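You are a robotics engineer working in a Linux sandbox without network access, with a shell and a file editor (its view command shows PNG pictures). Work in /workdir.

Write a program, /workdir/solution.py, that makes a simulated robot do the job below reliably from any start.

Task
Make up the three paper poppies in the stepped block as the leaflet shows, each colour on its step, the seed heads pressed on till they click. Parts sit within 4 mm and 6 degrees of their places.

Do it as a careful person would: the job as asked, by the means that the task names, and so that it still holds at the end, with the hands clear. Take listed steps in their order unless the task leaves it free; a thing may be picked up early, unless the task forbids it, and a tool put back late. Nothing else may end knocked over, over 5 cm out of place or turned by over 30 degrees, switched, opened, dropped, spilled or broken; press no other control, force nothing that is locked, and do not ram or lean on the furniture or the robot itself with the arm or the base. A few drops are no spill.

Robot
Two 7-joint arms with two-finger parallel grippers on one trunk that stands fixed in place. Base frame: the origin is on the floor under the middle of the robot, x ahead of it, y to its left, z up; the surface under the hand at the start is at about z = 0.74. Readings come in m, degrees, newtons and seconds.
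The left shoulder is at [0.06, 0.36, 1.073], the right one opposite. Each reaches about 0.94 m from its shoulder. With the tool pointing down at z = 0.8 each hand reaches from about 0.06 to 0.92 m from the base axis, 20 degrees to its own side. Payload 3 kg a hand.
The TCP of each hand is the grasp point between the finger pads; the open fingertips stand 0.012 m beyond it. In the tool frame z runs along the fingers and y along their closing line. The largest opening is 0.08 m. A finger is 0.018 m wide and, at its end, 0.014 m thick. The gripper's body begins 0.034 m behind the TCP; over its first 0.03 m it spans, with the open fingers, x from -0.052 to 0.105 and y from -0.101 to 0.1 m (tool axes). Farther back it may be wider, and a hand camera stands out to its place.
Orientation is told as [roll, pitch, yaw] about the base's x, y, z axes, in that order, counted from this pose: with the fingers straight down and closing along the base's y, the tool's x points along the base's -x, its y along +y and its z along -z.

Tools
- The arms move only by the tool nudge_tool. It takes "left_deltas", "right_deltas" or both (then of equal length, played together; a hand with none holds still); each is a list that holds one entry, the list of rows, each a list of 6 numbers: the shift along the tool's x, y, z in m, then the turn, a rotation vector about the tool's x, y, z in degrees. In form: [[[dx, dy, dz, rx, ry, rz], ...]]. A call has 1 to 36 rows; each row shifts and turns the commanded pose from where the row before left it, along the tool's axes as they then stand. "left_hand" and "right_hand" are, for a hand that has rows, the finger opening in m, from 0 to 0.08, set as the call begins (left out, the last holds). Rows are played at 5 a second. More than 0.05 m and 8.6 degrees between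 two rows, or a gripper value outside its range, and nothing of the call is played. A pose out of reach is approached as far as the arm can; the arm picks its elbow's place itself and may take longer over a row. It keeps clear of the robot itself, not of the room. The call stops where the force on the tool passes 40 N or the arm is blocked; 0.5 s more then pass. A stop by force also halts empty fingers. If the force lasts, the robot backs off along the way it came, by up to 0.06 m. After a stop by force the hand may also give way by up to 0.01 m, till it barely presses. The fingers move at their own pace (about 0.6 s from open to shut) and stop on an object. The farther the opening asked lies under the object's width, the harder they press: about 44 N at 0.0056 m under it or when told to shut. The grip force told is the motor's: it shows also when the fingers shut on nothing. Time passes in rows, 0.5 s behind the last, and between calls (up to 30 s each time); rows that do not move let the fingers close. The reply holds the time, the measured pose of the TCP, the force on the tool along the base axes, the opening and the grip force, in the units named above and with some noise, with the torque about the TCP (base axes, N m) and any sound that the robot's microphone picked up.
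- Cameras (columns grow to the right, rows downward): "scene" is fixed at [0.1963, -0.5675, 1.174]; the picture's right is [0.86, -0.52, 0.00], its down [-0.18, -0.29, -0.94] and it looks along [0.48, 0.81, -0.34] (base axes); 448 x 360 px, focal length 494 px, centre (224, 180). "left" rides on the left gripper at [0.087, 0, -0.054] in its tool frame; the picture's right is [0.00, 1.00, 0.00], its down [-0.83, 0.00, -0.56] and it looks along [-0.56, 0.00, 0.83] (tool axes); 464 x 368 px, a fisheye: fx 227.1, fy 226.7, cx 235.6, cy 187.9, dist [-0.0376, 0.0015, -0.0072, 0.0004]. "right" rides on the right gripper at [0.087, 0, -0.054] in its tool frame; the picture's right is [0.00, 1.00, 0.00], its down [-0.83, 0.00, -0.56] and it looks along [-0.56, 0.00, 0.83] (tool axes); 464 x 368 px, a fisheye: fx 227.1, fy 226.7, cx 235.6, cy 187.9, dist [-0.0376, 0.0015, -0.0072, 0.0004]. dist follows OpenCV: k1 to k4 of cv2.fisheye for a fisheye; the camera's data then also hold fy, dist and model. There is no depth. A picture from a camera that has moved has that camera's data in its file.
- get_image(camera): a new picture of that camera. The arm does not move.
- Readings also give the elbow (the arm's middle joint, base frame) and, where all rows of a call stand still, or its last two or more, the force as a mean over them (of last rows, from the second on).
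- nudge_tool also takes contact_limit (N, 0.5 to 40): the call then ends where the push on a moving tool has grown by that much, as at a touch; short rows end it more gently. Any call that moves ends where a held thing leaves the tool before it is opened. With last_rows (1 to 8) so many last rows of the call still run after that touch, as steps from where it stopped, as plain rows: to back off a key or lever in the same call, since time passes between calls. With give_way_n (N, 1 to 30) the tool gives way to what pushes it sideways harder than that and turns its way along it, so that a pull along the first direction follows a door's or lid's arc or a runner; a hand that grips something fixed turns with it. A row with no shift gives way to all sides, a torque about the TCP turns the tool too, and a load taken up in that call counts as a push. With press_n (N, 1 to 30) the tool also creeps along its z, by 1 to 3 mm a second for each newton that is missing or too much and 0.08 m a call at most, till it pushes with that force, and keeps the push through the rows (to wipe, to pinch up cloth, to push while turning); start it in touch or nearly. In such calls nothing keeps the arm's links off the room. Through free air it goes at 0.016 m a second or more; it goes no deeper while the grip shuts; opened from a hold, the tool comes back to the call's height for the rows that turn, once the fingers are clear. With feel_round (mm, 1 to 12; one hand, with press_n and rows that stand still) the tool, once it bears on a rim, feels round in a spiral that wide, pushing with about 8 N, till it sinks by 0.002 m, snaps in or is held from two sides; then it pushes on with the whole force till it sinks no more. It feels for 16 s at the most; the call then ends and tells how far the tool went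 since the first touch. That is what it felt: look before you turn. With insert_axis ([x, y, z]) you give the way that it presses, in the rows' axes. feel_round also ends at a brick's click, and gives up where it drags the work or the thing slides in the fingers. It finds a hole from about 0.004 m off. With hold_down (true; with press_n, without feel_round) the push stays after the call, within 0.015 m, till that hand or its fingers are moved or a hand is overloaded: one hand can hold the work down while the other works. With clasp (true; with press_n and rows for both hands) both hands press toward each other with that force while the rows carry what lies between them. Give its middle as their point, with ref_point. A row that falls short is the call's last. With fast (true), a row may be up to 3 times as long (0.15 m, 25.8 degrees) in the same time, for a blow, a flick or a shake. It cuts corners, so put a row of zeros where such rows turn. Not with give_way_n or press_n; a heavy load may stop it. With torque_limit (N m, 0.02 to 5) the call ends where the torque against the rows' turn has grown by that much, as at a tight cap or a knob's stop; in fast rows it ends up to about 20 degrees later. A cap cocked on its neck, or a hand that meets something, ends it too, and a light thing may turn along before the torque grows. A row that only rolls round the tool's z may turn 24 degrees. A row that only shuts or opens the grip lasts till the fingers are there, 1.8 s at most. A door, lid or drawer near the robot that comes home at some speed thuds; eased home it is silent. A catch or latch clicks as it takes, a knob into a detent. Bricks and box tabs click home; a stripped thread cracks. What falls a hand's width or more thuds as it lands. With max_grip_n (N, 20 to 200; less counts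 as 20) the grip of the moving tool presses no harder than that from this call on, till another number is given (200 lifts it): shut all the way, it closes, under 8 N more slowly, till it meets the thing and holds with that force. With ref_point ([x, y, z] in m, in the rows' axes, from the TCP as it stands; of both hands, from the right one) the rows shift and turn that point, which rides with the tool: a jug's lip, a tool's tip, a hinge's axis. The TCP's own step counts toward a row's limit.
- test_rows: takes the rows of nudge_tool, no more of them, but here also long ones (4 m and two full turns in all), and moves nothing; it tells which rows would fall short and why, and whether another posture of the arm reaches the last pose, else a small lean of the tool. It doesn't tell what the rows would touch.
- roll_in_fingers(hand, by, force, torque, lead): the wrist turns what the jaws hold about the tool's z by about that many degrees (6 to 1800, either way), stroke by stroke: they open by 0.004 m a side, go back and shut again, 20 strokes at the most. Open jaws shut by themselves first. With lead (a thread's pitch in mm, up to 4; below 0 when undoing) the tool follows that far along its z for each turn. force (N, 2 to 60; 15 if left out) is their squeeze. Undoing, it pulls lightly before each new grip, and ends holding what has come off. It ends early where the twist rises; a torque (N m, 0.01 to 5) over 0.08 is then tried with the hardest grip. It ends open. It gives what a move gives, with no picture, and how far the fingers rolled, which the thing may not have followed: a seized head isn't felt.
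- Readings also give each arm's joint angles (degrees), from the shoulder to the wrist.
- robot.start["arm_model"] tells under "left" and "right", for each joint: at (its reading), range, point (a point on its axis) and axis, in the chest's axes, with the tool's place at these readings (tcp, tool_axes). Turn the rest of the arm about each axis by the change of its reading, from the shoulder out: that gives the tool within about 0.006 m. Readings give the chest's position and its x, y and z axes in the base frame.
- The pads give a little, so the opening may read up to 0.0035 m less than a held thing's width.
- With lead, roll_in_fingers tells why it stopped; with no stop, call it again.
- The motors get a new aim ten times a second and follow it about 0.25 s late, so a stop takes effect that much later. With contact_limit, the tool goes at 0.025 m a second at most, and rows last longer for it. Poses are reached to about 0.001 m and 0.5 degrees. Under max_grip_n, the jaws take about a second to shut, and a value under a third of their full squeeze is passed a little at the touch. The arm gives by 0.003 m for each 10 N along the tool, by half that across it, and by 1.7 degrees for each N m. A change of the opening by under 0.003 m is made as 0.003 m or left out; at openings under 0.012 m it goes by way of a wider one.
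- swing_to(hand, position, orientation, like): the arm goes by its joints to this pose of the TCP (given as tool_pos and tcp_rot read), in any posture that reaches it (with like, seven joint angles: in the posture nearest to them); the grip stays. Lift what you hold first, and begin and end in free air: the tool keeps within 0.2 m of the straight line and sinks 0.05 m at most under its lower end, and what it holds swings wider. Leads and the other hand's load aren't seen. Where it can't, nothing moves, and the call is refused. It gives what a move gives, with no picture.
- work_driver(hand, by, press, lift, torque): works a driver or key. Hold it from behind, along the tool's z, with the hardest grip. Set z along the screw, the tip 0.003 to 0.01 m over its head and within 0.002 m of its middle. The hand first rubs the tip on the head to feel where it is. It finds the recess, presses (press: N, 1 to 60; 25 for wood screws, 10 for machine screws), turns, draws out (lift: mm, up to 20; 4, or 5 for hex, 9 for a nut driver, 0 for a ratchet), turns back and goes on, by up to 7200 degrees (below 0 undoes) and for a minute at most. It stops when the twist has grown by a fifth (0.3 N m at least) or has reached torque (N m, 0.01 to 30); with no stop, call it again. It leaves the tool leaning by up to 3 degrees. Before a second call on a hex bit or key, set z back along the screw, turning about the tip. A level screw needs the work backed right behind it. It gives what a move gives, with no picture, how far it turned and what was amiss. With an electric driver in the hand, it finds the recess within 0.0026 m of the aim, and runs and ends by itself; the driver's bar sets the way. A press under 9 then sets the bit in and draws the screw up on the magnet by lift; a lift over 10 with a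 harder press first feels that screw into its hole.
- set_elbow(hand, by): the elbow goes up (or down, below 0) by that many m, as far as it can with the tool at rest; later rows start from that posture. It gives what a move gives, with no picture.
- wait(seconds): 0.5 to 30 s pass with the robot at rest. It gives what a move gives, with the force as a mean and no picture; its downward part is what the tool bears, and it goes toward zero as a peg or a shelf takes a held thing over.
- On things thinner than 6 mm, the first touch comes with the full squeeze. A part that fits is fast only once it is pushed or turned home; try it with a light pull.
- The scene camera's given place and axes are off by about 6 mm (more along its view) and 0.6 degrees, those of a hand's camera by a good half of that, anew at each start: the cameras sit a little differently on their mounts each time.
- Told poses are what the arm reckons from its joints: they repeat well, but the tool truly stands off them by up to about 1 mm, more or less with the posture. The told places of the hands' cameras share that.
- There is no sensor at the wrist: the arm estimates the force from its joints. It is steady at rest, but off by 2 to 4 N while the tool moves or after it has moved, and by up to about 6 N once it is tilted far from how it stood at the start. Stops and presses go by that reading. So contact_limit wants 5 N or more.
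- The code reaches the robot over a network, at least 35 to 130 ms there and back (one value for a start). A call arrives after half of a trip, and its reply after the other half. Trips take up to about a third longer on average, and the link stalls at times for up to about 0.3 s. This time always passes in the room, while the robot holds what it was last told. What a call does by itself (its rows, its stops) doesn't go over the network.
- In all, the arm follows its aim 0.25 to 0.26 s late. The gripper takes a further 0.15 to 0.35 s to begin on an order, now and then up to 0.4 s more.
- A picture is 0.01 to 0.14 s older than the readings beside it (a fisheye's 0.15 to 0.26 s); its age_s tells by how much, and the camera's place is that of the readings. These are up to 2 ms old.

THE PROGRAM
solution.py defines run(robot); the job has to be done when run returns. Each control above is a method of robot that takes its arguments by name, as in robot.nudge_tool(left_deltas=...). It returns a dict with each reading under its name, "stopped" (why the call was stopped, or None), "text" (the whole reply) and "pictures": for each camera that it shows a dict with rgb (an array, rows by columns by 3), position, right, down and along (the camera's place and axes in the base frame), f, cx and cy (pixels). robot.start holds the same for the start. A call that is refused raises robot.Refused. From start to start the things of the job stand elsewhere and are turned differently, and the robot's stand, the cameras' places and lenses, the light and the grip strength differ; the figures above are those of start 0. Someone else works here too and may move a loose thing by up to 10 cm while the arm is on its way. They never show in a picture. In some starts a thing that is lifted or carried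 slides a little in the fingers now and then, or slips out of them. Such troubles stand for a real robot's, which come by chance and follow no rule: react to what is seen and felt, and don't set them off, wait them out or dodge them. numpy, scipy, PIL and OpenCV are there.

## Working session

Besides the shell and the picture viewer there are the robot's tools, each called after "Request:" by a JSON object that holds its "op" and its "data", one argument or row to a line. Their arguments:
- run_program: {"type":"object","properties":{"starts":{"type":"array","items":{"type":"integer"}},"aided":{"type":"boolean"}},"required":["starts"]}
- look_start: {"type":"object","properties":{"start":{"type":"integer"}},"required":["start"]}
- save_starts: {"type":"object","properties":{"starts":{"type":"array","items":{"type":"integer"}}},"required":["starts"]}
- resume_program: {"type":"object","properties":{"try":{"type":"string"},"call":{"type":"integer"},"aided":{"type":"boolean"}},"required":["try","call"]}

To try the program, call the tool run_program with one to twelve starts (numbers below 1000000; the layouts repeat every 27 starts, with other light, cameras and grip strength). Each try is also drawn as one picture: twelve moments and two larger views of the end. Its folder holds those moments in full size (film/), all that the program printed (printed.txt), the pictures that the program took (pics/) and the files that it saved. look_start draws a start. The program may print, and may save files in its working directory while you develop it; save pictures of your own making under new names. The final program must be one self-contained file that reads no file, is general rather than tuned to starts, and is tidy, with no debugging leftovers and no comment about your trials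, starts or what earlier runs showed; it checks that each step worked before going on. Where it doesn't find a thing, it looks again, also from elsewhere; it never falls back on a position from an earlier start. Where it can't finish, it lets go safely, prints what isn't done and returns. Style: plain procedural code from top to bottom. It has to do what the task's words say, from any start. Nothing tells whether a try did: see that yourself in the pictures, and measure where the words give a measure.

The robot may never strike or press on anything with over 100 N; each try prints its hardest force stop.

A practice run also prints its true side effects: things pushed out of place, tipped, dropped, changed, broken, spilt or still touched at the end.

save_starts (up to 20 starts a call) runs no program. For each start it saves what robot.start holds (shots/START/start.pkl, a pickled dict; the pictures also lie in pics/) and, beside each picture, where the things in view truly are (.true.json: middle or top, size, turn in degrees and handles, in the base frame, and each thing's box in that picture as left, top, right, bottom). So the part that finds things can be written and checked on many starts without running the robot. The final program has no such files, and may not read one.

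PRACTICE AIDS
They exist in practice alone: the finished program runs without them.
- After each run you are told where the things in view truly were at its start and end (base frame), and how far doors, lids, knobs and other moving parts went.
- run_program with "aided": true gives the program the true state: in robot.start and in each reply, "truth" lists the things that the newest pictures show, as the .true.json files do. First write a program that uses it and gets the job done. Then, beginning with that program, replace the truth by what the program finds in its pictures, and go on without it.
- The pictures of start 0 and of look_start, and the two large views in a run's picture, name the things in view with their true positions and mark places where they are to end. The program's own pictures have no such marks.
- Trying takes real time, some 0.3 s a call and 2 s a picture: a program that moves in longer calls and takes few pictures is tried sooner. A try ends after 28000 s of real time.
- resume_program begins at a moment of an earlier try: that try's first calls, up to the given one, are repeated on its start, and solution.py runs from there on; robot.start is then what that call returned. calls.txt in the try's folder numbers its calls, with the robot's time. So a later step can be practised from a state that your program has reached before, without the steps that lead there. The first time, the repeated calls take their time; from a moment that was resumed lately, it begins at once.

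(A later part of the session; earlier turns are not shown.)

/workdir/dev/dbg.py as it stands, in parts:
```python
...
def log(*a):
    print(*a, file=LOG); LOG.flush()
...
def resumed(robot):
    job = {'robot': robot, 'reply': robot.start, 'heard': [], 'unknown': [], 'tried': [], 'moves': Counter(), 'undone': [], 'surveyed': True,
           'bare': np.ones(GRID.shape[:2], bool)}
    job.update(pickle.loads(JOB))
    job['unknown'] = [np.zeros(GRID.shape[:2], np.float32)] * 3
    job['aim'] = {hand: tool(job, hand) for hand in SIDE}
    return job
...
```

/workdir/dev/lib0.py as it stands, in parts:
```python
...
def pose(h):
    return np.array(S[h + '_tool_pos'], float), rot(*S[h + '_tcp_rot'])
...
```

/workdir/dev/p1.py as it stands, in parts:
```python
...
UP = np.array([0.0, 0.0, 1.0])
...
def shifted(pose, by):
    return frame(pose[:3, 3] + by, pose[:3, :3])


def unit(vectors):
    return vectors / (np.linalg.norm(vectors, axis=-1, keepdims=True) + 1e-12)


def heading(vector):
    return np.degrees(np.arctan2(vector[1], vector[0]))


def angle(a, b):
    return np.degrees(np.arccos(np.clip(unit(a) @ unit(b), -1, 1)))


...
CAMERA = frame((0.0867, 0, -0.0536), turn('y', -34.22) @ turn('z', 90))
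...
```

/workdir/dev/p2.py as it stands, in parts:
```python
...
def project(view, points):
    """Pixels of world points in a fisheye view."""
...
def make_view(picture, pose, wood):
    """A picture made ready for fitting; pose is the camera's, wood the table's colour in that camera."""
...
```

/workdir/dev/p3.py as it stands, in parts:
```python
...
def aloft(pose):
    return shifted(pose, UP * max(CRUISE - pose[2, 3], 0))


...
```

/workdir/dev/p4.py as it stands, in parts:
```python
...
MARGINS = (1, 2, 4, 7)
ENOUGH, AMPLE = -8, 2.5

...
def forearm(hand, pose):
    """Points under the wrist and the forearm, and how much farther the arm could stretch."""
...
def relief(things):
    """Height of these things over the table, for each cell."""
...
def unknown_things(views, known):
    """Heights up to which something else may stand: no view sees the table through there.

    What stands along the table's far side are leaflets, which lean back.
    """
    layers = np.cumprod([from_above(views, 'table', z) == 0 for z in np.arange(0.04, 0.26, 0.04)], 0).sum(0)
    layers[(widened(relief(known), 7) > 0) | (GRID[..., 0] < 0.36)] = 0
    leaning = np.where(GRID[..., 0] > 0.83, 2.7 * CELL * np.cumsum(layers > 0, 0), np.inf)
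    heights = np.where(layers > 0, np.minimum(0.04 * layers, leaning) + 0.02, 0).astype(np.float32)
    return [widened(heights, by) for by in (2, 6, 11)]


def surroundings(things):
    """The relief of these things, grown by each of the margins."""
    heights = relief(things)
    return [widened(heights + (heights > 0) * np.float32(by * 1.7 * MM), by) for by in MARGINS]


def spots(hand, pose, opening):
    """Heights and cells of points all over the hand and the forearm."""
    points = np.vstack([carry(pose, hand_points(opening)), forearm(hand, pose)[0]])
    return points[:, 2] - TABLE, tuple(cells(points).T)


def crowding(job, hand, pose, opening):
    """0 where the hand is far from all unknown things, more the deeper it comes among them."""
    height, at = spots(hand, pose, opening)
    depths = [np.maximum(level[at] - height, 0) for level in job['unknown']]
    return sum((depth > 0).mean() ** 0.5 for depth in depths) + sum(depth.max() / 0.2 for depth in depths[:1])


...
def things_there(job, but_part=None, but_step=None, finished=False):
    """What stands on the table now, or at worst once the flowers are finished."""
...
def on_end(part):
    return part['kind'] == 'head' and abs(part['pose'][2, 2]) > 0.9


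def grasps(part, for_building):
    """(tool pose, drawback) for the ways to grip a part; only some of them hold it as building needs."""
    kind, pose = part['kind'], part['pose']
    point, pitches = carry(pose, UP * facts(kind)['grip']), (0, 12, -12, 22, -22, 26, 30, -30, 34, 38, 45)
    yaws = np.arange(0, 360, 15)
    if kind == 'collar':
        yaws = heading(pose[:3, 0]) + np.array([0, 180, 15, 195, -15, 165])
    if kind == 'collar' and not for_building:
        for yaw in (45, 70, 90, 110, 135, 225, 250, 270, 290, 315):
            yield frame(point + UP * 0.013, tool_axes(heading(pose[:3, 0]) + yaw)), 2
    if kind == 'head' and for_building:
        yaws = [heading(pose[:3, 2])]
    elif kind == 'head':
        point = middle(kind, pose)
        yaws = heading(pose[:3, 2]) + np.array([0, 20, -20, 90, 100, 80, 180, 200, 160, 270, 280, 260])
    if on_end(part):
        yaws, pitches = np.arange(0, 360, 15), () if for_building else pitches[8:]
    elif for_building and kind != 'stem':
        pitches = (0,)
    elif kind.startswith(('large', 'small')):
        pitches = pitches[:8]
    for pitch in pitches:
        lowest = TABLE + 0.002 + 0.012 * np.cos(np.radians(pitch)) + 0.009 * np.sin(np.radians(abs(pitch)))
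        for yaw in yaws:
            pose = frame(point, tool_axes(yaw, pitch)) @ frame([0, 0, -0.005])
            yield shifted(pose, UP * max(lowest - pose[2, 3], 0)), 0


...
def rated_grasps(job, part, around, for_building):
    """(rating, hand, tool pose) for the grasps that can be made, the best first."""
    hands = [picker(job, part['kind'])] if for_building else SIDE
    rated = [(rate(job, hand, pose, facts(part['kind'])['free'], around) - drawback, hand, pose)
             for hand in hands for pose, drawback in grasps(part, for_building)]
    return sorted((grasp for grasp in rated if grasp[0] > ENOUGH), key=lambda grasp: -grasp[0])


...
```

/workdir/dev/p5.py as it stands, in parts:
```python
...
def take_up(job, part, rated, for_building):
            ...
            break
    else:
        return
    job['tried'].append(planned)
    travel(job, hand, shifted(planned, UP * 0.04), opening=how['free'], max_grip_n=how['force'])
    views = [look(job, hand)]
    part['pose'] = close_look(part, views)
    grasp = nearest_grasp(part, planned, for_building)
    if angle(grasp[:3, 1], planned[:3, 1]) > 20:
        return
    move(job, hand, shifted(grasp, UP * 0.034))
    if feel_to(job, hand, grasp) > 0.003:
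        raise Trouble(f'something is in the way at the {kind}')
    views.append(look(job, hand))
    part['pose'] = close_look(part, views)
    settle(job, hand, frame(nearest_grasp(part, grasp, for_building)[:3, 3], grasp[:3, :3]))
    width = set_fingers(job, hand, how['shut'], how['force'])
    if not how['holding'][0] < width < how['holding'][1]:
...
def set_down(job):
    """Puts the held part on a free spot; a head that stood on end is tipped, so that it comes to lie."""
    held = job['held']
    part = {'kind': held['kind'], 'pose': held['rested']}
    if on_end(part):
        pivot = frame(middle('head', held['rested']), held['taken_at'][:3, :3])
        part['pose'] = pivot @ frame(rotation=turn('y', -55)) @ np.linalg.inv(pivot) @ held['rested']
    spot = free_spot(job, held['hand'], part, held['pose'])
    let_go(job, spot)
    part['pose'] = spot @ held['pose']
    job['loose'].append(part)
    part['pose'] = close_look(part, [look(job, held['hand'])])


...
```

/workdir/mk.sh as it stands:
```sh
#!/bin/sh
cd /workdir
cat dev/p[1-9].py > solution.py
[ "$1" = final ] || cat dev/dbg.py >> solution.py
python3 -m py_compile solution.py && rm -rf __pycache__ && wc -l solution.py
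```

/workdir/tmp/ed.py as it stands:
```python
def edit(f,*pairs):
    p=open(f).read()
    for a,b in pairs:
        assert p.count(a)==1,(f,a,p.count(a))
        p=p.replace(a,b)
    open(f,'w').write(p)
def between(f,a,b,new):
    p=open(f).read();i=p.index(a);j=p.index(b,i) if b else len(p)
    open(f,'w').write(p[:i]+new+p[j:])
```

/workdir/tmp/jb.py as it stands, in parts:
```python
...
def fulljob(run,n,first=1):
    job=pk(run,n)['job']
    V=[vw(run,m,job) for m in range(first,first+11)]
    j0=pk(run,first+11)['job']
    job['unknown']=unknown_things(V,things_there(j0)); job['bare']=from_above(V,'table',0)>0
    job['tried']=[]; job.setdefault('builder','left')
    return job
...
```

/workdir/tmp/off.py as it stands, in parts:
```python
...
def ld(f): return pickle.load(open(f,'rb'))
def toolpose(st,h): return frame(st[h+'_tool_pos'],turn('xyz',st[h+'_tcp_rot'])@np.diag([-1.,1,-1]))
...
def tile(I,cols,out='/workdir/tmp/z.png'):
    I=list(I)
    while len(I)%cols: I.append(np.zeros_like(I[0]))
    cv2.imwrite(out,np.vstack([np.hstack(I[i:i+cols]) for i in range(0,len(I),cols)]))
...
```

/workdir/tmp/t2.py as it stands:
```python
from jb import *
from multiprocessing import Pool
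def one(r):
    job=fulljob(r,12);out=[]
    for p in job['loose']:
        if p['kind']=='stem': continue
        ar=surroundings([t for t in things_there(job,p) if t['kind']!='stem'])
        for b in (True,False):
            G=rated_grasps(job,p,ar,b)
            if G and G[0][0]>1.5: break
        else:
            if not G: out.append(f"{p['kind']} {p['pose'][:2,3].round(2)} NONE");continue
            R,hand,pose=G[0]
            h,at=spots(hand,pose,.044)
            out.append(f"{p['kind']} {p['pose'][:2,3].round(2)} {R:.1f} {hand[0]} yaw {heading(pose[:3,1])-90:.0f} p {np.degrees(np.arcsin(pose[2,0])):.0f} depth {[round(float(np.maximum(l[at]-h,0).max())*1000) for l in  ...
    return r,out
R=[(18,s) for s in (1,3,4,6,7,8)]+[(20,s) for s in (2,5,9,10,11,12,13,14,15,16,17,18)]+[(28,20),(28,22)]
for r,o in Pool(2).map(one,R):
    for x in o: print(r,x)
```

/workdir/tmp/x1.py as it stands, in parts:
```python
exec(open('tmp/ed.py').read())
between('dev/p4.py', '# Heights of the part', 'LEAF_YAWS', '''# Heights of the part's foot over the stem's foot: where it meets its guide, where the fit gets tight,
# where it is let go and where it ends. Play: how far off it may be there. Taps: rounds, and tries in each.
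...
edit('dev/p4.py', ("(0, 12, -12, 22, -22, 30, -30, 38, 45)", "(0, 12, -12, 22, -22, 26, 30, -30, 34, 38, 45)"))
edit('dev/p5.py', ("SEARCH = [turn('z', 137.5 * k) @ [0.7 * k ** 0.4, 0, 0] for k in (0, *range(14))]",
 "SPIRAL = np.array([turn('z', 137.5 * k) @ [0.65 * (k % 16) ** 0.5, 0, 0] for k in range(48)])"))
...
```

```bash
cd /workdir; python3 - <<'E'
exec(open('tmp/ed.py').read())
edit('dev/p4.py',("""    if on_end(part):
        yaws, pitches = np.arange(0, 360, 15), () if for_building else pitches[8:]
""","""    if on_end(part):
        yaws, pitches = np.arange(0, 360, 15), pitches[8:]
"""),
("""            yield shifted(pose, UP * max(lowest - pose[2, 3], 0)), 0
""","""            yield shifted(pose, UP * max(lowest - pose[2, 3], 0)), np.inf if on_end(part) and for_building else 0
"""),
("for by in (2, 6, 11)]","for by in (0, 2, 6, 11)]"),
("""    return sum((depth > 0).mean() ** 0.5 for depth in depths) + sum(depth.max() / 0.2 for depth in depths[:1])
""","""    clashes = [min(depth.max() / scale, 1) for depth, scale in zip(depths, (0.02, 0.2))]
    return sum((depth > 0).mean() ** 0.5 for depth in depths) + sum(clashes)
"""),
("ENOUGH, AMPLE = -8, 2.5","ENOUGH, AMPLE = -12, 2.5"))
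edit('dev/p5.py',("    if angle(grasp[:3, 1], planned[:3, 1]) > 20:\n","    if max(angle(grasp[:3, k], planned[:3, k]) for k in (1, 2)) > 20:\n"))
edit('tmp/t2.py',("[(28,20),(28,22)]","[(28,20),(28,22),(29,76),(29,54)]"))
edit('dev/dbg.py',("np.float32)] * 3","np.float32)] * 4"))
E
cd tmp; python3 t2.py 2>&1 | tail -50
```

```text
(18, 4) head [ 0.85 -0.  ] -7.7 l yaw -209 p 38 depth [43, 88, 128, 144]
(18, 6) head [ 0.86 -0.06] -0.3 r yaw -150 p 30 depth [0, 11, 44, 100]
(20, 2) head [ 0.79 -0.13] -1.8 r yaw -76 p -12 depth [0, 57, 102, 129]
(20, 5) head [ 0.88 -0.12] -5.7 r yaw -215 p 45 depth [96, 102, 114, 176]
(20, 9) collar [0.82 0.18] 0.6 l yaw 2 p 0 depth [0, 0, 26, 67]
(20, 10) head [0.86 0.11] -0.3 l yaw -200 p 26 depth [0, 4, 44, 85]
(20, 12) collar [0.6  0.37] 1.0 l yaw -2 p 0 depth [0, 0, 0, 0]
(20, 14) head [ 0.84 -0.02] -0.5 r yaw -156 p 26 depth [0, 0, 0, 46]
(20, 17) head [ 0.75 -0.09] 0.4 l yaw -57 p -22 depth [0, 0, 70, 138]
(28, 22) head [ 0.81 -0.15] -1.5 r yaw -82 p -12 depth [0, 34, 76, 152]
(29, 76) head [ 0.81 -0.15] -2.3 r yaw -81 p -12 depth [0, 74, 87, 214]
```

```bash
cd /workdir/tmp; grep -h "TAKE head at \[ *8" ../runs/029_start58/log.txt ../runs/024_start5/log.txt ../runs/018_start4/log.txt ../runs/020_start5/log.txt | cut -c1-160; cat > t10.py <<'E'
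from jb import *
I=[]
for r in ((18,4),(29,58),(20,5),(24,5)):
    job=fulljob(r,12)
    p=max([p for p in job['loose'] if p['kind']=='head'],key=lambda p:p['pose'][0,3])
    ar=surroundings([t for t in things_there(job,p) if t['kind']!='stem'])
    print(r,p['pose'][:2,3],heading(p['pose'][:3,2]))
    for R,hand,pose in rated_grasps(job,p,ar,False)[:6]:
        h,at=spots(hand,pose,.044)
        room=sum((h > level[at]).all() for level in ar)
        print(f"  {R:.1f} {hand[0]} yaw {heading(pose[:3,1])-90:.0f} p {np.degrees(np.arcsin(pose[2,0])):.0f} room {room} slack {forearm(hand,aloft(pose))[1]*1000:.0f} depth {[round(float(np.maximum(l[at]-h,0).max())*1000) for l in job['unknown']]} n {[int((l[at]>h).sum()) for l in job['unknown']]}")
    R,hand,pose=rated_grasps(job,p,ar,False)[0]
    h,at=spots(hand,pose,.044)
    u=job['unknown'][0]
    im=np.dstack([np.clip(u*1000,0,255),np.clip(relief(things_there(job))*2500,0,255),job['bare']*50]).astype(np.uint8)
    im[at]=np.maximum(im[at],70); bad=u[at]>h; im[at[0][bad],at[1][bad]]=(0,0,255)
    I.append(cv2.resize(np.ascontiguousarray(im[130:280,40:260][::-1,::-1]),None,fx=2.6,fy=2.6,interpolation=0))
tile(I,2)
E
python3 t10.py
```

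```text
TAKE head at [854.   -1.6 749. ] build=False [(-4.0, 'l', -207, 38), (-4.2, 'l', -207, 34), (-5.8, 'l', -207, 30)]
TAKE head at [ 881.4 -121.4  748.9] build=False [(0.2, 'r', 24, 22), (-0.1, 'r', -156, 22), (-0.6, 'r', 34, 22)]
TAKE head at [853.2  -2.8 749. ] build=False [(-2.6, 'l', -209, 38), (-4.0, 'r', -149, 38), (-4.1, 'r', -149, 45)]
TAKE head at [ 881.5 -120.8  748.9] build=False [(0.5, 'r', -215, 45), (0.2, 'r', 25, 22), (-0.0, 'r', -215, 38)]
(18, 4) [ 0.85 -0.  ] 51.23059175085331
  -7.7 l yaw -209 p 38 room 2 slack 38 depth [43, 88, 128, 144] n [2, 14, 56, 159]
  -8.0 l yaw -209 p 34 room 2 slack 28 depth [83, 88, 128, 142] n [4, 17, 70, 179]
  -11.0 r yaw -149 p 38 room 3 slack 31 depth [95, 102, 111, 122] n [88, 183, 461, 803]
(29, 58) [ 0.85 -0.  ] 53.47257573373816
  -8.3 l yaw -207 p 38 room 2 slack 40 depth [83, 94, 109, 109] n [16, 32, 95, 227]
  -8.5 l yaw -207 p 34 room 2 slack 30 depth [83, 92, 107, 107] n [19, 39, 109, 244]
  -10.1 l yaw -207 p 30 room 2 slack 19 depth [87, 96, 104, 104] n [26, 48, 124, 267]
  -11.3 r yaw -147 p 38 room 3 slack 30 depth [89, 95, 109, 118] n [86, 184, 445, 831]
(20, 5) [ 0.88 -0.12] 125.34822507259389
  -5.7 r yaw -215 p 45 room 4 slack 30 depth [96, 102, 114, 176] n [6, 12, 67, 182]
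  -6.3 r yaw -155 p 22 room 4 slack 19 depth [56, 96, 109, 220] n [14, 34, 97, 299]
  -6.3 r yaw -215 p 38 room 4 slack 19 depth [88, 104, 109, 169] n [9, 21, 86, 207]
  -6.3 r yaw 25 p -22 room 4 slack 19 depth [56, 114, 140, 220] n [14, 43, 157, 439]
  -6.8 r yaw -155 p 26 room 4 slack 32 depth [67, 107, 120, 222] n [17, 42, 128, 382]
  -7.5 r yaw 35 p -22 room 4 slack 16 depth [121, 121, 164, 227] n [53, 126, 271, 504]
(24, 5) [ 0.88 -0.12] 125.44283481759804
  -5.5 r yaw -155 p 22 room 4 slack 20 depth [48, 56, 109, 220] n [9, 33, 108, 320]
  -5.8 r yaw -215 p 45 room 4 slack 31 depth [90, 108, 114, 154] n [3, 18, 66, 184]
  -6.1 r yaw -155 p 26 room 4 slack 32 depth [67, 67, 122, 222] n [18, 46, 134, 405]
  -6.1 r yaw -215 p 38 room 4 slack 20 depth [94, 104, 109, 149] n [7, 25, 89, 210]
  -6.5 r yaw 25 p -22 room 4 slack 20 depth [48, 121, 147, 220] n [9, 43, 172, 460]
  -7.5 r yaw 35 p -22 room 4 slack 17 depth [121, 121, 171, 234] n [53, 128, 279, 504]
```

View /workdir/tmp/z.png

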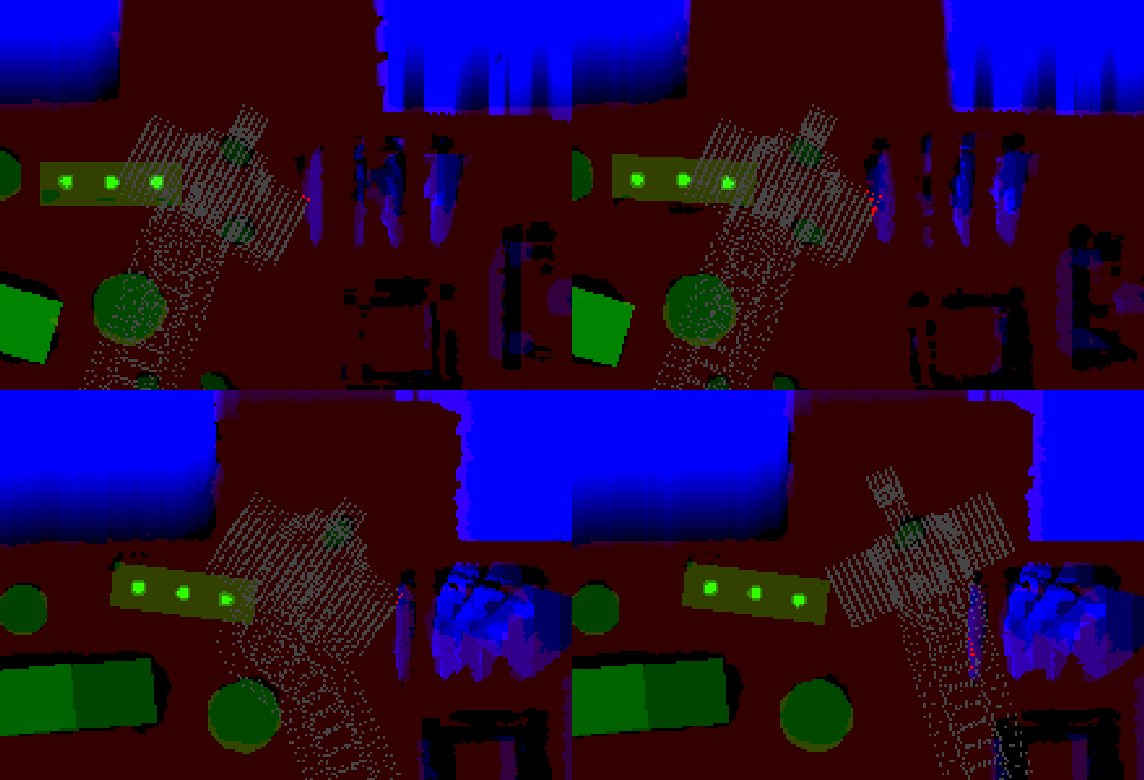

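```bash
cd /workdir; python3 - <<'E'
exec(open('tmp/ed.py').read())
edit('dev/p4.py',("""        yaws = heading(pose[:3, 2]) + np.array([0, 20, -20, 90, 100, 80, 180, 200, 160, 270, 280, 260])
""","""        yaws = heading(pose[:3, 2]) + np.add.outer([0, 180], [0, 10, -10, 20, -20, 28, -28, 90, 98, 82, 106, 74]).ravel()
"""))
E
cd tmp; python3 t10.py; python3 t2.py
```

```text
(18, 4) [ 0.85 -0.  ] 51.23059175085331
  -4.3 l yaw -211 p 38 room 1 slack 38 depth [0, 83, 123, 139] n [0, 9, 44, 139]
  -7.8 l yaw -211 p 34 room 2 slack 28 depth [43, 88, 128, 137] n [1, 12, 56, 158]
  -8.9 l yaw -203 p 34 room 2 slack 29 depth [92, 102, 137, 147] n [23, 44, 123, 251]
  -9.5 l yaw -203 p 38 room 1 slack 38 depth [88, 99, 139, 149] n [17, 36, 111, 232]
  -11.0 r yaw -149 p 38 room 3 slack 31 depth [95, 102, 111, 122] n [88, 183, 461, 803]
  -11.9 r yaw -157 p 38 room 2 slack 32 depth [109, 109, 122, 129] n [105, 199, 457, 720]
(29, 58) [ 0.85 -0.  ] 53.47257573373816
  -8.4 l yaw -209 p 34 room 2 slack 30 depth [83, 92, 107, 107] n [15, 32, 93, 217]
  -9.0 l yaw -209 p 38 room 1 slack 39 depth [54, 88, 109, 109] n [10, 24, 76, 193]
  -9.4 l yaw -201 p 34 room 2 slack 30 depth [97, 107, 107, 107] n [46, 84, 173, 316]
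  -10.2 l yaw -201 p 38 room 1 slack 40 depth [94, 109, 109, 109] n [36, 73, 156, 304]
  -10.9 l yaw -201 p 30 room 2 slack 19 depth [96, 104, 104, 104] n [52, 95, 188, 336]
  -11.3 r yaw -147 p 38 room 3 slack 30 depth [89, 95, 109, 118] n [86, 184, 445, 831]
(20, 5) [ 0.88 -0.12] 125.34822507259389
  -5.5 r yaw -153 p 22 room 4 slack 19 depth [16, 96, 109, 220] n [10, 38, 98, 310]
  -5.6 r yaw 19 p -22 room 4 slack 20 depth [97, 97, 140, 220] n [11, 28, 104, 386]
  -5.7 r yaw -215 p 45 room 4 slack 30 depth [96, 102, 114, 176] n [6, 12, 67, 182]
  -6.0 r yaw -161 p 22 room 4 slack 20 depth [97, 97, 100, 220] n [11, 28, 89, 296]
  -6.3 r yaw -215 p 38 room 4 slack 19 depth [88, 104, 109, 169] n [9, 21, 86, 207]
  -6.3 r yaw -161 p 26 room 4 slack 32 depth [68, 98, 162, 222] n [10, 31, 124, 369]
(24, 5) [ 0.88 -0.12] 125.44283481759804
  -4.7 r yaw -153 p 22 room 4 slack 19 depth [16, 56, 171, 220] n [11, 36, 112, 317]
  -4.8 r yaw 19 p -22 room 4 slack 20 depth [56, 56, 147, 220] n [11, 25, 113, 402]
  -5.2 r yaw -161 p 22 room 4 slack 20 depth [56, 56, 124, 220] n [11, 25, 95, 306]
  -5.7 r yaw -161 p 26 room 4 slack 33 depth [58, 68, 162, 222] n [8, 34, 128, 378]
  -5.8 r yaw -215 p 45 room 4 slack 31 depth [90, 108, 114, 154] n [3, 18, 66, 184]
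  -6.1 r yaw -215 p 38 room 4 slack 20 depth [94, 104, 109, 149] n [7, 25, 89, 210]
(18, 4) head [ 0.85 -0.  ] -4.3 l yaw -211 p 38 depth [0, 83, 123, 139]
(18, 6) head [ 0.86 -0.06] -0.3 r yaw -150 p 30 depth [0, 11, 44, 100]
(20, 2) head [ 0.79 -0.13] -1.1 r yaw -254 p 12 depth [2, 56, 179, 182]
(20, 5) head [ 0.88 -0.12] -5.5 r yaw -153 p 22 depth [16, 96, 109, 220]
(20, 9) collar [0.82 0.18] 0.6 l yaw 2 p 0 depth [0, 0, 26, 67]
(20, 10) head [0.86 0.11] 1.2 l yaw -194 p 22 depth [0, 0, 29, 47]
(20, 12) collar [0.6  0.37] 1.0 l yaw -2 p 0 depth [0, 0, 0, 0]
(20, 14) head [ 0.84 -0.02] -0.5 r yaw -156 p 26 depth [0, 0, 0, 46]
(20, 17) head [ 0.75 -0.09] 1.0 l yaw -47 p -22 depth [0, 0, 131, 138]
(28, 22) head [ 0.81 -0.15] -1.5 r yaw -82 p -12 depth [0, 34, 76, 152]
(29, 76) head [ 0.81 -0.15] -2.3 r yaw -81 p -12 depth [0, 74, 87, 214]
```

```bash
cd /workdir; python3 - <<'E'
exec(open('tmp/ed.py').read())
edit('dev/p4.py',("np.add.outer([0, 180], [0, 10, -10, 20, -20, 28, -28, 90, 98, 82, 106, 74]).ravel()","np.array([0, 20, -20, 90, 100, 80, 180, 200, 160, 270, 280, 260])"))
E
./mk.sh
```

```text
1361 solution.py
```

Request:
{"op": "resume_program", "data": {
  "try": "033_start76",
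  "call": 54,
  "aided": true
}}

```text
start 76: the program ran to its end; ended at 1083 s after 592 calls; force stops 0; side effects: none; picture: runs/035_start76/film.png
truly, at the start (base frame, m): stepped block middle [0.667, 0.28, 0.767], turned -90.0 degrees; poppy stem middle [0.808, 0.047, 0.814], turned -85.0 degrees; leaf collar middle [0.405, 0.313, 0.751], turned -100.0 degrees; large orange petal cup middle [0.672, 0.022, 0.754], turned -171.0 degrees; small orange petal cup middle [0.532, 0.354, 0.753], turned 159.0 degrees; poppy stem middle [0.812, -0.005, 0.814], turned -85.0 degrees; leaf collar middle [0.378, 0.091, 0.751], turned -86.0 degrees; large yellow petal cup middle [0.446, 0.51, 0.754], turned -113.0 degrees; small yellow petal cup middle [0.528, 0.237, 0.753], turned 130.0 degrees; poppy stem middle [0.816, -0.056, 0.814], turned -85.0 degrees; leaf collar middle [0.526, 0.144, 0.751], turned 34.0 degrees; large pink petal cup middle [0.77, 0.392, 0.754], turned -15.0 degrees; small pink petal cup middle [0.791, 0.295, 0.753], turned -173.0 degrees; seed head middle [0.665, -0.092, 0.749], turned 138.0 degrees; seed head middle [0.573, -0.079, 0.749], turned -66.0 degrees; seed head middle [0.806, -0.132, 0.749], turned 116.0 degrees
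truly, at the end (base frame, m): stepped block middle [0.667, 0.28, 0.767], turned -90.0 degrees; poppy stem middle [0.668, 0.186, 0.814], turned -85.0 degrees; leaf collar middle [0.667, 0.28, 0.819], turned -141.0 degrees; large orange petal cup middle [0.667, 0.374, 0.896], turned -131.0 degrees; small orange petal cup middle [0.667, 0.374, 0.903], turned 174.0 degrees; poppy stem middle [0.667, 0.28, 0.826], turned -73.0 degrees; leaf collar middle [0.668, 0.187, 0.807], turned -70.0 degrees; large yellow petal cup middle [0.668, 0.28, 0.884], turned -130.0 degrees; small yellow petal cup middle [0.667, 0.28, 0.891], turned 81.0 degrees; poppy stem middle [0.667, 0.374, 0.838], turned -84.0 degrees; leaf collar middle [0.667, 0.375, 0.831], turned 124.0 degrees; large pink petal cup middle [0.668, 0.187, 0.872], turned -53.0 degrees; small pink petal cup middle [0.668, 0.186, 0.879], turned -175.0 degrees; seed head middle [0.667, 0.28, 0.902], turned 179.0 degrees; seed head middle [0.668, 0.186, 0.89], turned 33.0 degrees; seed head middle [0.667, 0.374, 0.914], turned -50.0 degrees
The three poppies are made up.
cpu 31 pics 122 calls 425
```

```bash
cd /workdir; cat > tmp/yaw.py <<'E'
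import sys,glob,re,os
import numpy as np
R={}
for d in sum((sorted(glob.glob(f'/workdir/runs/{int(r):03d}_start*')) for r in sys.argv[1:]),[]):
    for l in open(d+'/log.txt'):
        m=re.match(r'  (close|hold|seated m[\d.]+) (large|small) \w+ (v\d)?.*yaw (-?\d+)/(-?[\d.]+)',l)
        if m:
            per=72 if m.group(2)=='large' else 90
            R.setdefault((m.group(2),m.group(1)[:5],m.group(3)),[]).append(round((float(m.group(4))-float(m.group(5))+per/2)%per-per/2))
for k,v in sorted(R.items(),key=str): print(k,len(v),'med',np.median(v),'pct',np.percentile(v,[0,10,25,75,90,100]))
E
python3 tmp/yaw.py 29; echo; python3 tmp/yaw.py 34 35; grep "small" runs/035_start76/log.txt | cut -c1-170; ls runs/015_start27 runs/014_start27 | tr '\n' ' '
```

```text
('large', 'close', 'v1') 38 med 4.0 pct [2.   2.7  3.   4.75 5.   7.  ]
('large', 'close', 'v2') 37 med 4.0 pct [1. 3. 3. 4. 5. 6.]
('large', 'hold', None) 72 med 4.0 pct [1. 2. 3. 4. 5. 8.]
('large', 'seate', None) 36 med -32.0 pct [-34. -34. -33. -32. -31. -28.]
('small', 'close', 'v1') 66 med 5.0 pct [2. 4. 5. 6. 6. 7.]
('small', 'close', 'v2') 51 med 5.0 pct [ 3.  4.  5.  6.  7. 11.]
('small', 'hold', None) 38 med 5.0 pct [-10.   3.   4.   6.   6.   7.]
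('small', 'seate', None) 36 med 5.5 pct [2. 3. 4. 6. 6. 7.]

('large', 'close', 'v1') 10 med 3.0 pct [3. 3. 3. 4. 4. 4.]
('large', 'close', 'v2') 8 med 4.0 pct [3.  3.  3.  4.  4.3 5. ]
('large', 'hold', None) 12 med 3.0 pct [2.   2.   2.75 4.   4.9  5.  ]
('large', 'seate', None) 6 med -33.0 pct [-33.   -33.   -33.   -32.25 -32.   -32.  ]
('small', 'close', 'v1') 10 med 5.0 pct [4.  4.9 5.  5.  6.2 8. ]
('small', 'close', 'v2') 8 med 5.0 pct [4.   4.   4.75 5.25 6.3  7.  ]
('small', 'hold', None) 6 med 5.0 pct [4.  4.5 5.  8.  9.  9. ]
('small', 'seate', None) 6 med 5.5 pct [-6.   -5.5  -2.5   8.25  9.    9.  ]
TAKE small pink at [791.2 296.7 739.8] build=False [(3.7, 'l', -15, 0), (3.7, 'l', 0, 0), (3.6, 'l', 15, 0)]
  close small pink v1 m0.95 moved [-1.2 -2.   0.1] est-true [-1.1 -0.2  0.3] tilt 0.0/0 yaw 101/-173.0
  close small pink v2 m0.88 moved [ 0.1  0.  -0. ] est-true [-1.  -0.2  0.3] tilt 0.0/0 yaw 101/-173.0
DOWN small pink
  close small pink v1 m0.97 moved [-0.8 -0.5  0.1] est-true [-0.8 -0.5  0.4] tilt 0.0/0 yaw 103/-172.0
TAKE small pink at [511.2 627.5 739.9] build=True [(4.0, 'l', -30, 0), (4.0, 'l', -45, 0), (4.0, 'l', -15, 0)]
  close small pink v1 m0.94 moved [ 0.2 -0.  -0.1] est-true [-0.6 -0.5  0.3] tilt 0.0/0 yaw 103/-172.0
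  close small pink v2 m0.89 moved [ 0. -0. -0.] est-true [-0.6 -0.5  0.3] tilt 0.0/0 yaw 103/-172.0
PUT small pink 2 call 257
  hold small pink m0.86 at [ 0.2  0.1 28.9] change [ 0.1  0.1 -0.9] 0.5deg est-true [-0.7  0.3  0.2] tilt 0.7/0 yaw 91/176.0
  probe small True taps 1 off [0. 0.] err [-0.3  0.3 -0.1] z -16.2
  seated m0.87 small pink est-true [-1.  -0.1 -0.5] tilt 0.0/0 yaw -90/-175.0
TAKE small yellow at [526.7 235.4 739.7] build=True [(4.0, 'l', -30, 0), (4.0, 'l', -15, 0), (3.9, 'l', 0, 0)]
  close small yellow v1 m0.91 moved [0.3 1.7 0.4] est-true [-1.   0.1  0.5] tilt 0.0/0 yaw 135/130.0
  close small yellow v2 m0.86 moved [ 0.1 -0.2  0. ] est-true [-0.9 -0.1  0.5] tilt 0.0/0 yaw 137/130.0
PUT small yellow 1 call 276
  hold small yellow m0.83 at [-0.4 -0.1 30.1] change [-0.2 -0.1  0.2] 0.3deg est-true [-0.5  0.8 -0.9] tilt 0.3/0 yaw 93/84.0
  probe small True taps 1 off [0. 0.] err [ 0.3 -0.1 -0. ] z -16.3
  seated m0.87 small yellow est-true [-0.4 -0.1 -0.5] tilt 0.0/0 yaw -90/81.0
TAKE small orange at [531.  352.8 739.9] build=True [(4.0, 'l', -30, 0), (4.0, 'l', -15, 0), (4.0, 'l', 0, 0)]
  close small orange v1 m0.97 moved [0.  1.8 0.2] est-true [-1.   0.6  0.6] tilt 0.0/0 yaw 164/159.0
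  close small orange v2 m0.86 moved [ 0.1 -0.  -0. ] est-true [-0.9  0.6  0.6] tilt 0.0/0 yaw 164/159.0
PUT small orange 0 call 292
  hold small orange m0.81 at [-0.3 -0.2 30. ] change [-0.1 -0.2 -0.4] 0.2deg est-true [-1.2  0.1  0.3] tilt 0.2/0 yaw -179/176.0
  probe small True taps 1 off [0. 0.] err [-0.  -0.1  0.1] z -15.8
  seated m0.92 small orange est-true [-0.8 -0.1 -0.5] tilt 0.0/0 yaw -90/174.0
runs/014_start27: block0.pkl block1.pkl block2.pkl block3.pkl block4.pkl block5.pkl calls.txt collar0.pkl collar1.pkl collar2.pkl collar3.pkl collar4.pkl collar5.pkl film.png head0.pkl head1.pkl head2.pkl head3.pkl head4.pkl head5.pkl large0.pkl large1.pkl large2.pkl large3.pkl large4.pkl large5.pkl leaf0.pkl leaf1.pkl leaf2.pkl leaf3.pkl printed.txt small0.pkl small1.pkl small2.pkl small3.pkl small4.pkl small5.pkl solution.py stem0.pkl stem1.pkl stem2.pkl top0.pkl  runs/015_start27: calls.txt film.png leaf0.pkl leaf1.pkl leaf2.pkl leaf3.pkl printed.txt solution.py 
```

```bash
cd /workdir/tmp; cat lf2.py | head -40; python3 - <<'E'
from off import *
I=[]
for k in range(4):
    d=ld(f'/workdir/runs/015_start27/leaf{k}.pkl')
    i=d['pic']['rgb'][::-1,::-1,::-1]
    I.append(cv2.resize(i,None,fx=1.5,fy=1.5,interpolation=cv2.INTER_CUBIC))
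tile(I,2)
E
```

```text
import sys; sys.path.insert(0,'/workdir/tmp')
from off import *
ds=[ld(f'/workdir/runs/015_start27/leaf{k}.pkl') for k in range(4)]
O=np.array([0.862,0.23,0.745]);ex=unit(np.array([0.012,-0.418,0]));ey=unit(np.array([0.5,0.0143,0.866]))
I=[]
for d,c,sp in zip([ds[0],ds[1],ds[2],ds[3]],((0.05,0.085),(0.15,0.068),(-0.05,0.085),(0.045,0.19)),(0.11,0.1,0.11,0.11)):
    p=d['pic'];v=make_view(p,toolpose(d['state'],'left')@CAMERA,np.ones(3))
    n=800;u,w=np.meshgrid(np.linspace(-sp/2,sp/2,n),np.linspace(sp/2,-sp/2,n))
    P=O+(u+c[0])[...,None]*ex+(w+c[1])[...,None]*ey
    m=project(v,P).astype(np.float32)
    im=cv2.remap(p['rgb'],m[...,0],m[...,1],cv2.INTER_LANCZOS4).astype(np.float32)
    im=im+1.0*(im-cv2.GaussianBlur(im,(0,0),8))
    I.append(np.clip(im*1.7,0,255).astype(np.uint8)[:,:,::-1])
tile(I,2)
```

View /workdir/tmp/z.png

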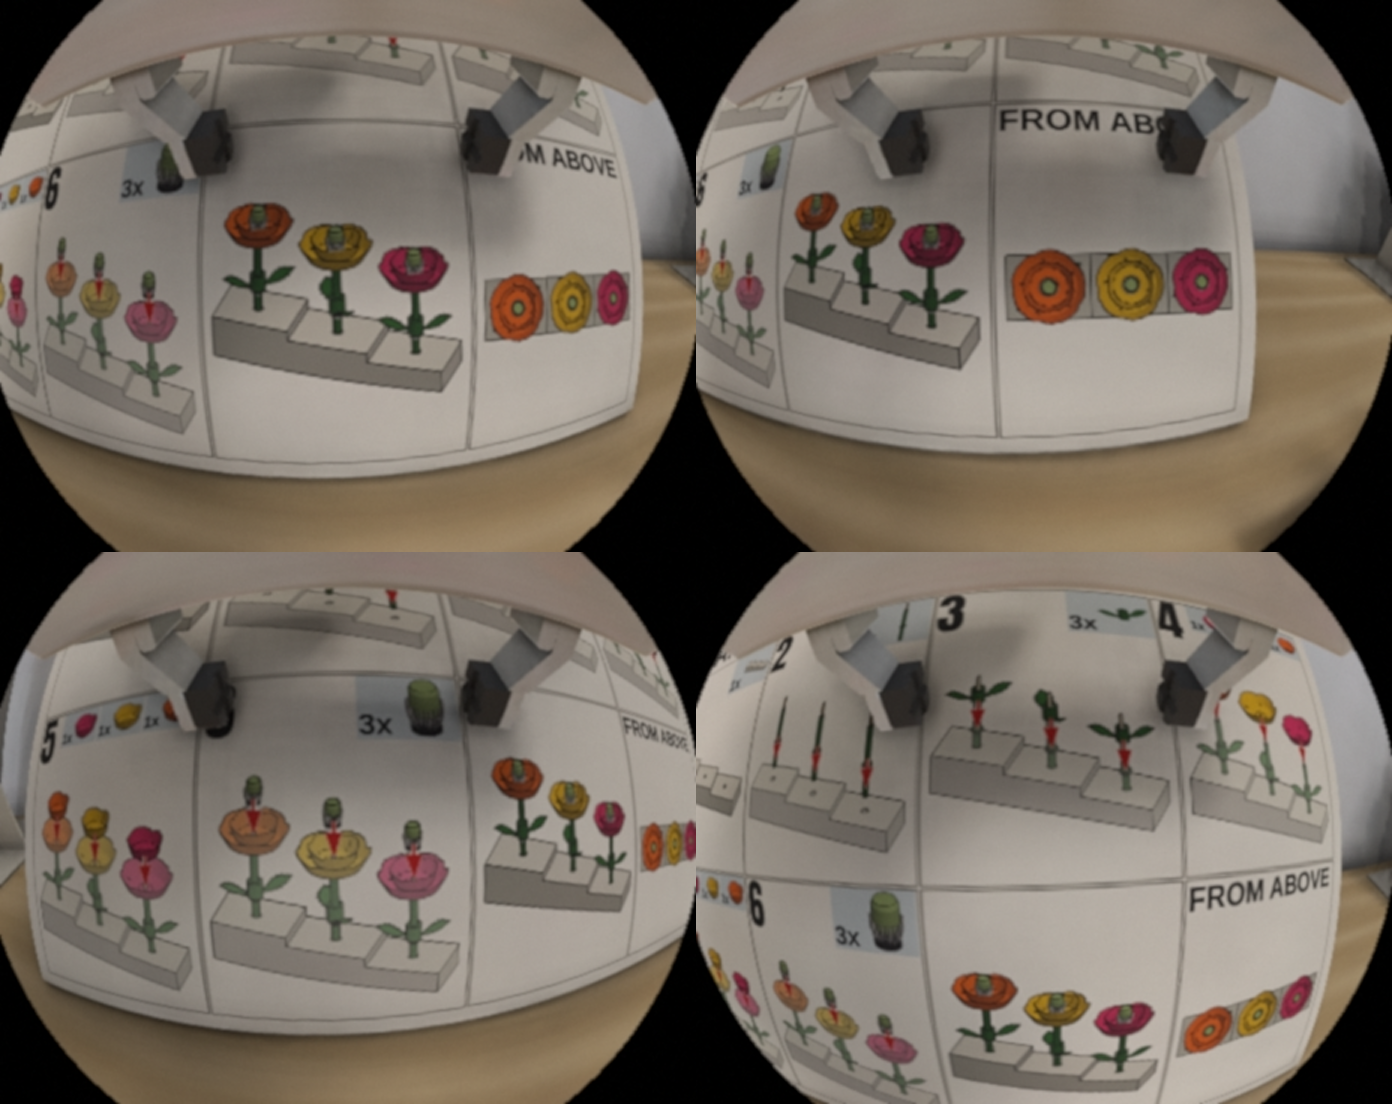

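```bash
cd /workdir/tmp; cat > lf3.py <<'E'
from off import *
I=[]
for run,k in (('015',1),('015',0),('015',3)):
    d=ld(f'/workdir/runs/{run}_start27/leaf{k}.pkl');p=d['pic'];v=make_view(p,toolpose(d['state'],'left')@CAMERA,np.ones(3))
    O=np.array([0.862,0.23,0.745]);ex=unit(np.array([0.012,-0.418,0]));ey=unit(np.array([0.5,0.0143,0.866]))
    u,w=np.meshgrid(np.linspace(-.05,.05,1400),np.linspace(.018,-.018,504))
    P=O+(u+.15)[...,None]*ex+(w+.068)[...,None]*ey
    m=project(v,P).astype(np.float32)
    im=cv2.remap(p['rgb'],m[...,0],m[...,1],cv2.INTER_LANCZOS4).astype(np.float32)
    im=im+1.5*(im-cv2.GaussianBlur(im,(0,0),10))
    I.append(np.clip(im*1.6,0,255).astype(np.uint8)[:,:,::-1])
tile(I[:2],1)
E
python3 lf3.py
```

```text
(no output)
```

View /workdir/tmp/z.png

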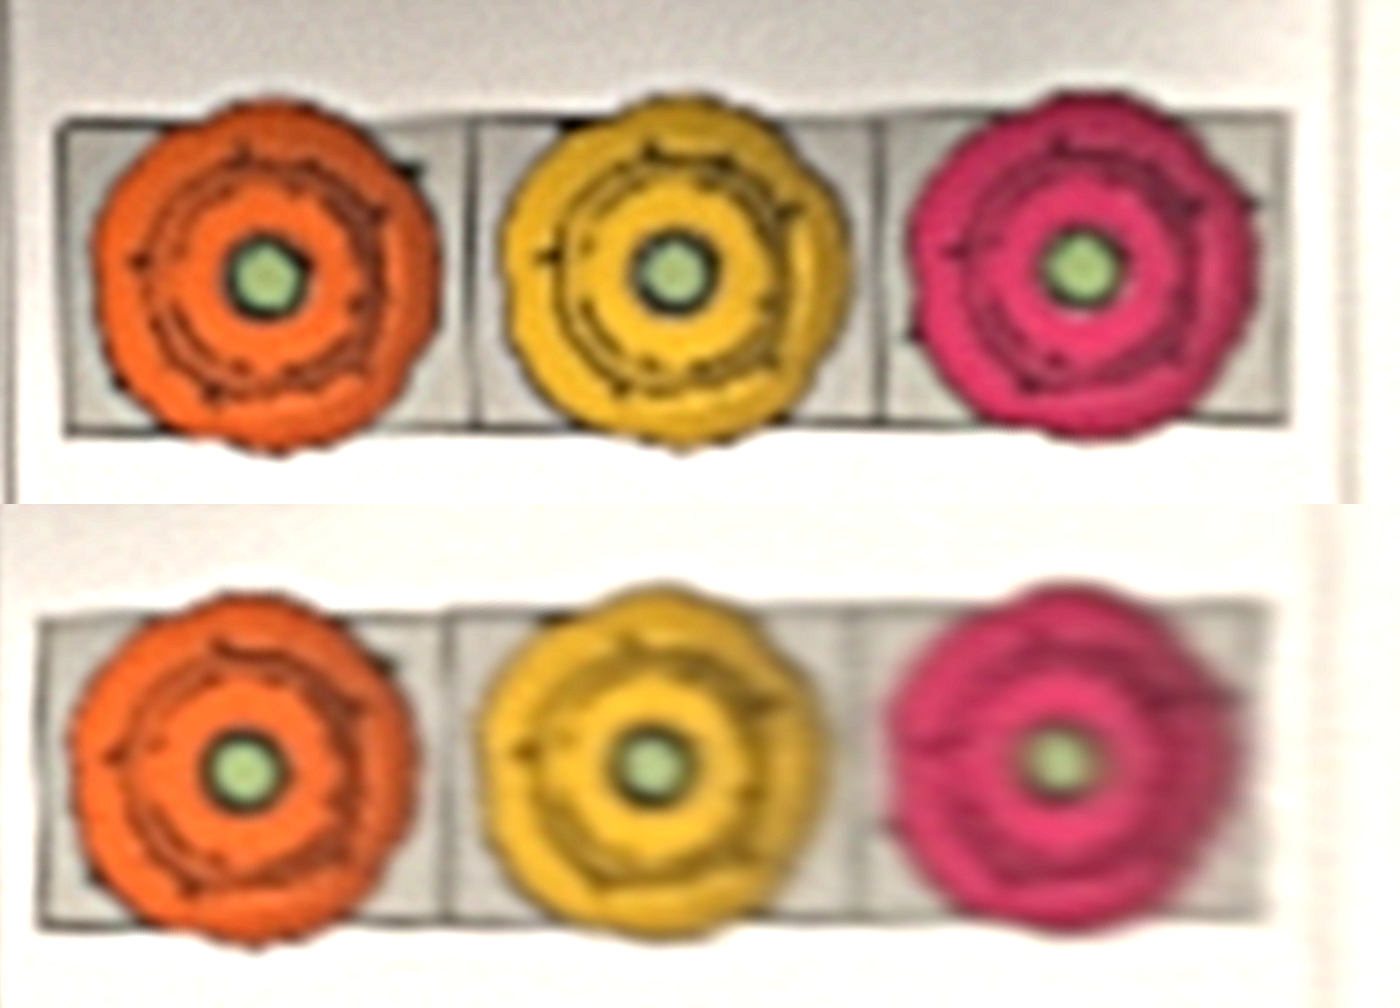

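```bash
cd /workdir/tmp; cat > lf4.py <<'E'
from off import *
d=ld('/workdir/runs/015_start27/leaf1.pkl');p=d['pic'];v=make_view(p,toolpose(d['state'],'left')@CAMERA,np.ones(3))
O=np.array([0.862,0.23,0.745]);ex=unit(np.array([0.012,-0.418,0]));ey=unit(np.array([0.5,0.0143,0.866]))
u,w=np.meshgrid(np.linspace(-.05,.05,1400),np.linspace(.018,-.018,504))
im=cv2.remap(p['rgb'],*np.moveaxis(project(v,O+(u+.15)[...,None]*ex+(w+.068)[...,None]*ey).astype(np.float32),-1,0),cv2.INTER_LANCZOS4).astype(np.float32)
C=np.array([(265,277),(678,270),(1083,268)],float); tilt=np.degrees(np.arctan2(C[0,1]-C[2,1],C[2,0]-C[0,0]));print('tilt',tilt)
mm=np.linalg.norm(C[2]-C[0])/188
a=np.radians(np.arange(0,360,.5)+tilt);r=np.arange(10,48,.2)
acc=0
for c in C:
    P=cv2.remap(im,(c[0]+r[:,None]*mm*np.cos(a)).astype(np.float32),(c[1]-r[:,None]*mm*np.sin(a)).astype(np.float32),cv2.INTER_LINEAR)
    sat=(P.max(-1)-P.min(-1))/P.max(-1)
    R=r[0]+.2*(sat>sat[100].mean()*.55)[75:].sum(0)+15
    z=(R*np.exp(5j*(a-np.radians(tilt)))).mean();print('outer lobes at',np.degrees(np.angle(z))/5,'amp',2*abs(z))
    g=P[...,0];acc=acc+g/np.median(g[:120])
acc/=3
for n,(r0,r1) in ((5,(28.5,31)),(4,(20.5,23)),(4,(25,28.5))):
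    prof=acc[(r>=r0)&(r<=r1)].mean(0);fold=prof.reshape(n,-1).mean(0);print(n,r0,r1,'darkest at',fold.argmin()*.5,'depth',round(float(np.median(fold)-fold.min()),3))
out=np.clip((acc-.55)*500,0,255).astype(np.uint8)[::-1]
out=cv2.resize(out,None,fx=1.9,fy=2.5,interpolation=cv2.INTER_CUBIC)
for k in range(0,360,30): cv2.putText(out,str(k),(int(k*3.8),470),0,.5,0,1)
cv2.imwrite('z.png',out)
E
python3 lf4.py
```

```text
tilt 0.6303682267899147
outer lobes at 8.096446819078713 amp 0.6785000079981032
outer lobes at 6.34197837646816 amp 0.7782842701671314
outer lobes at 7.505602415393324 amp 0.7907927910531061
5 28.5 31 darkest at 28.5 depth 0.233
4 20.5 23 darkest at 26.5 depth 0.046
4 25 28.5 darkest at 42.5 depth 0.03
```

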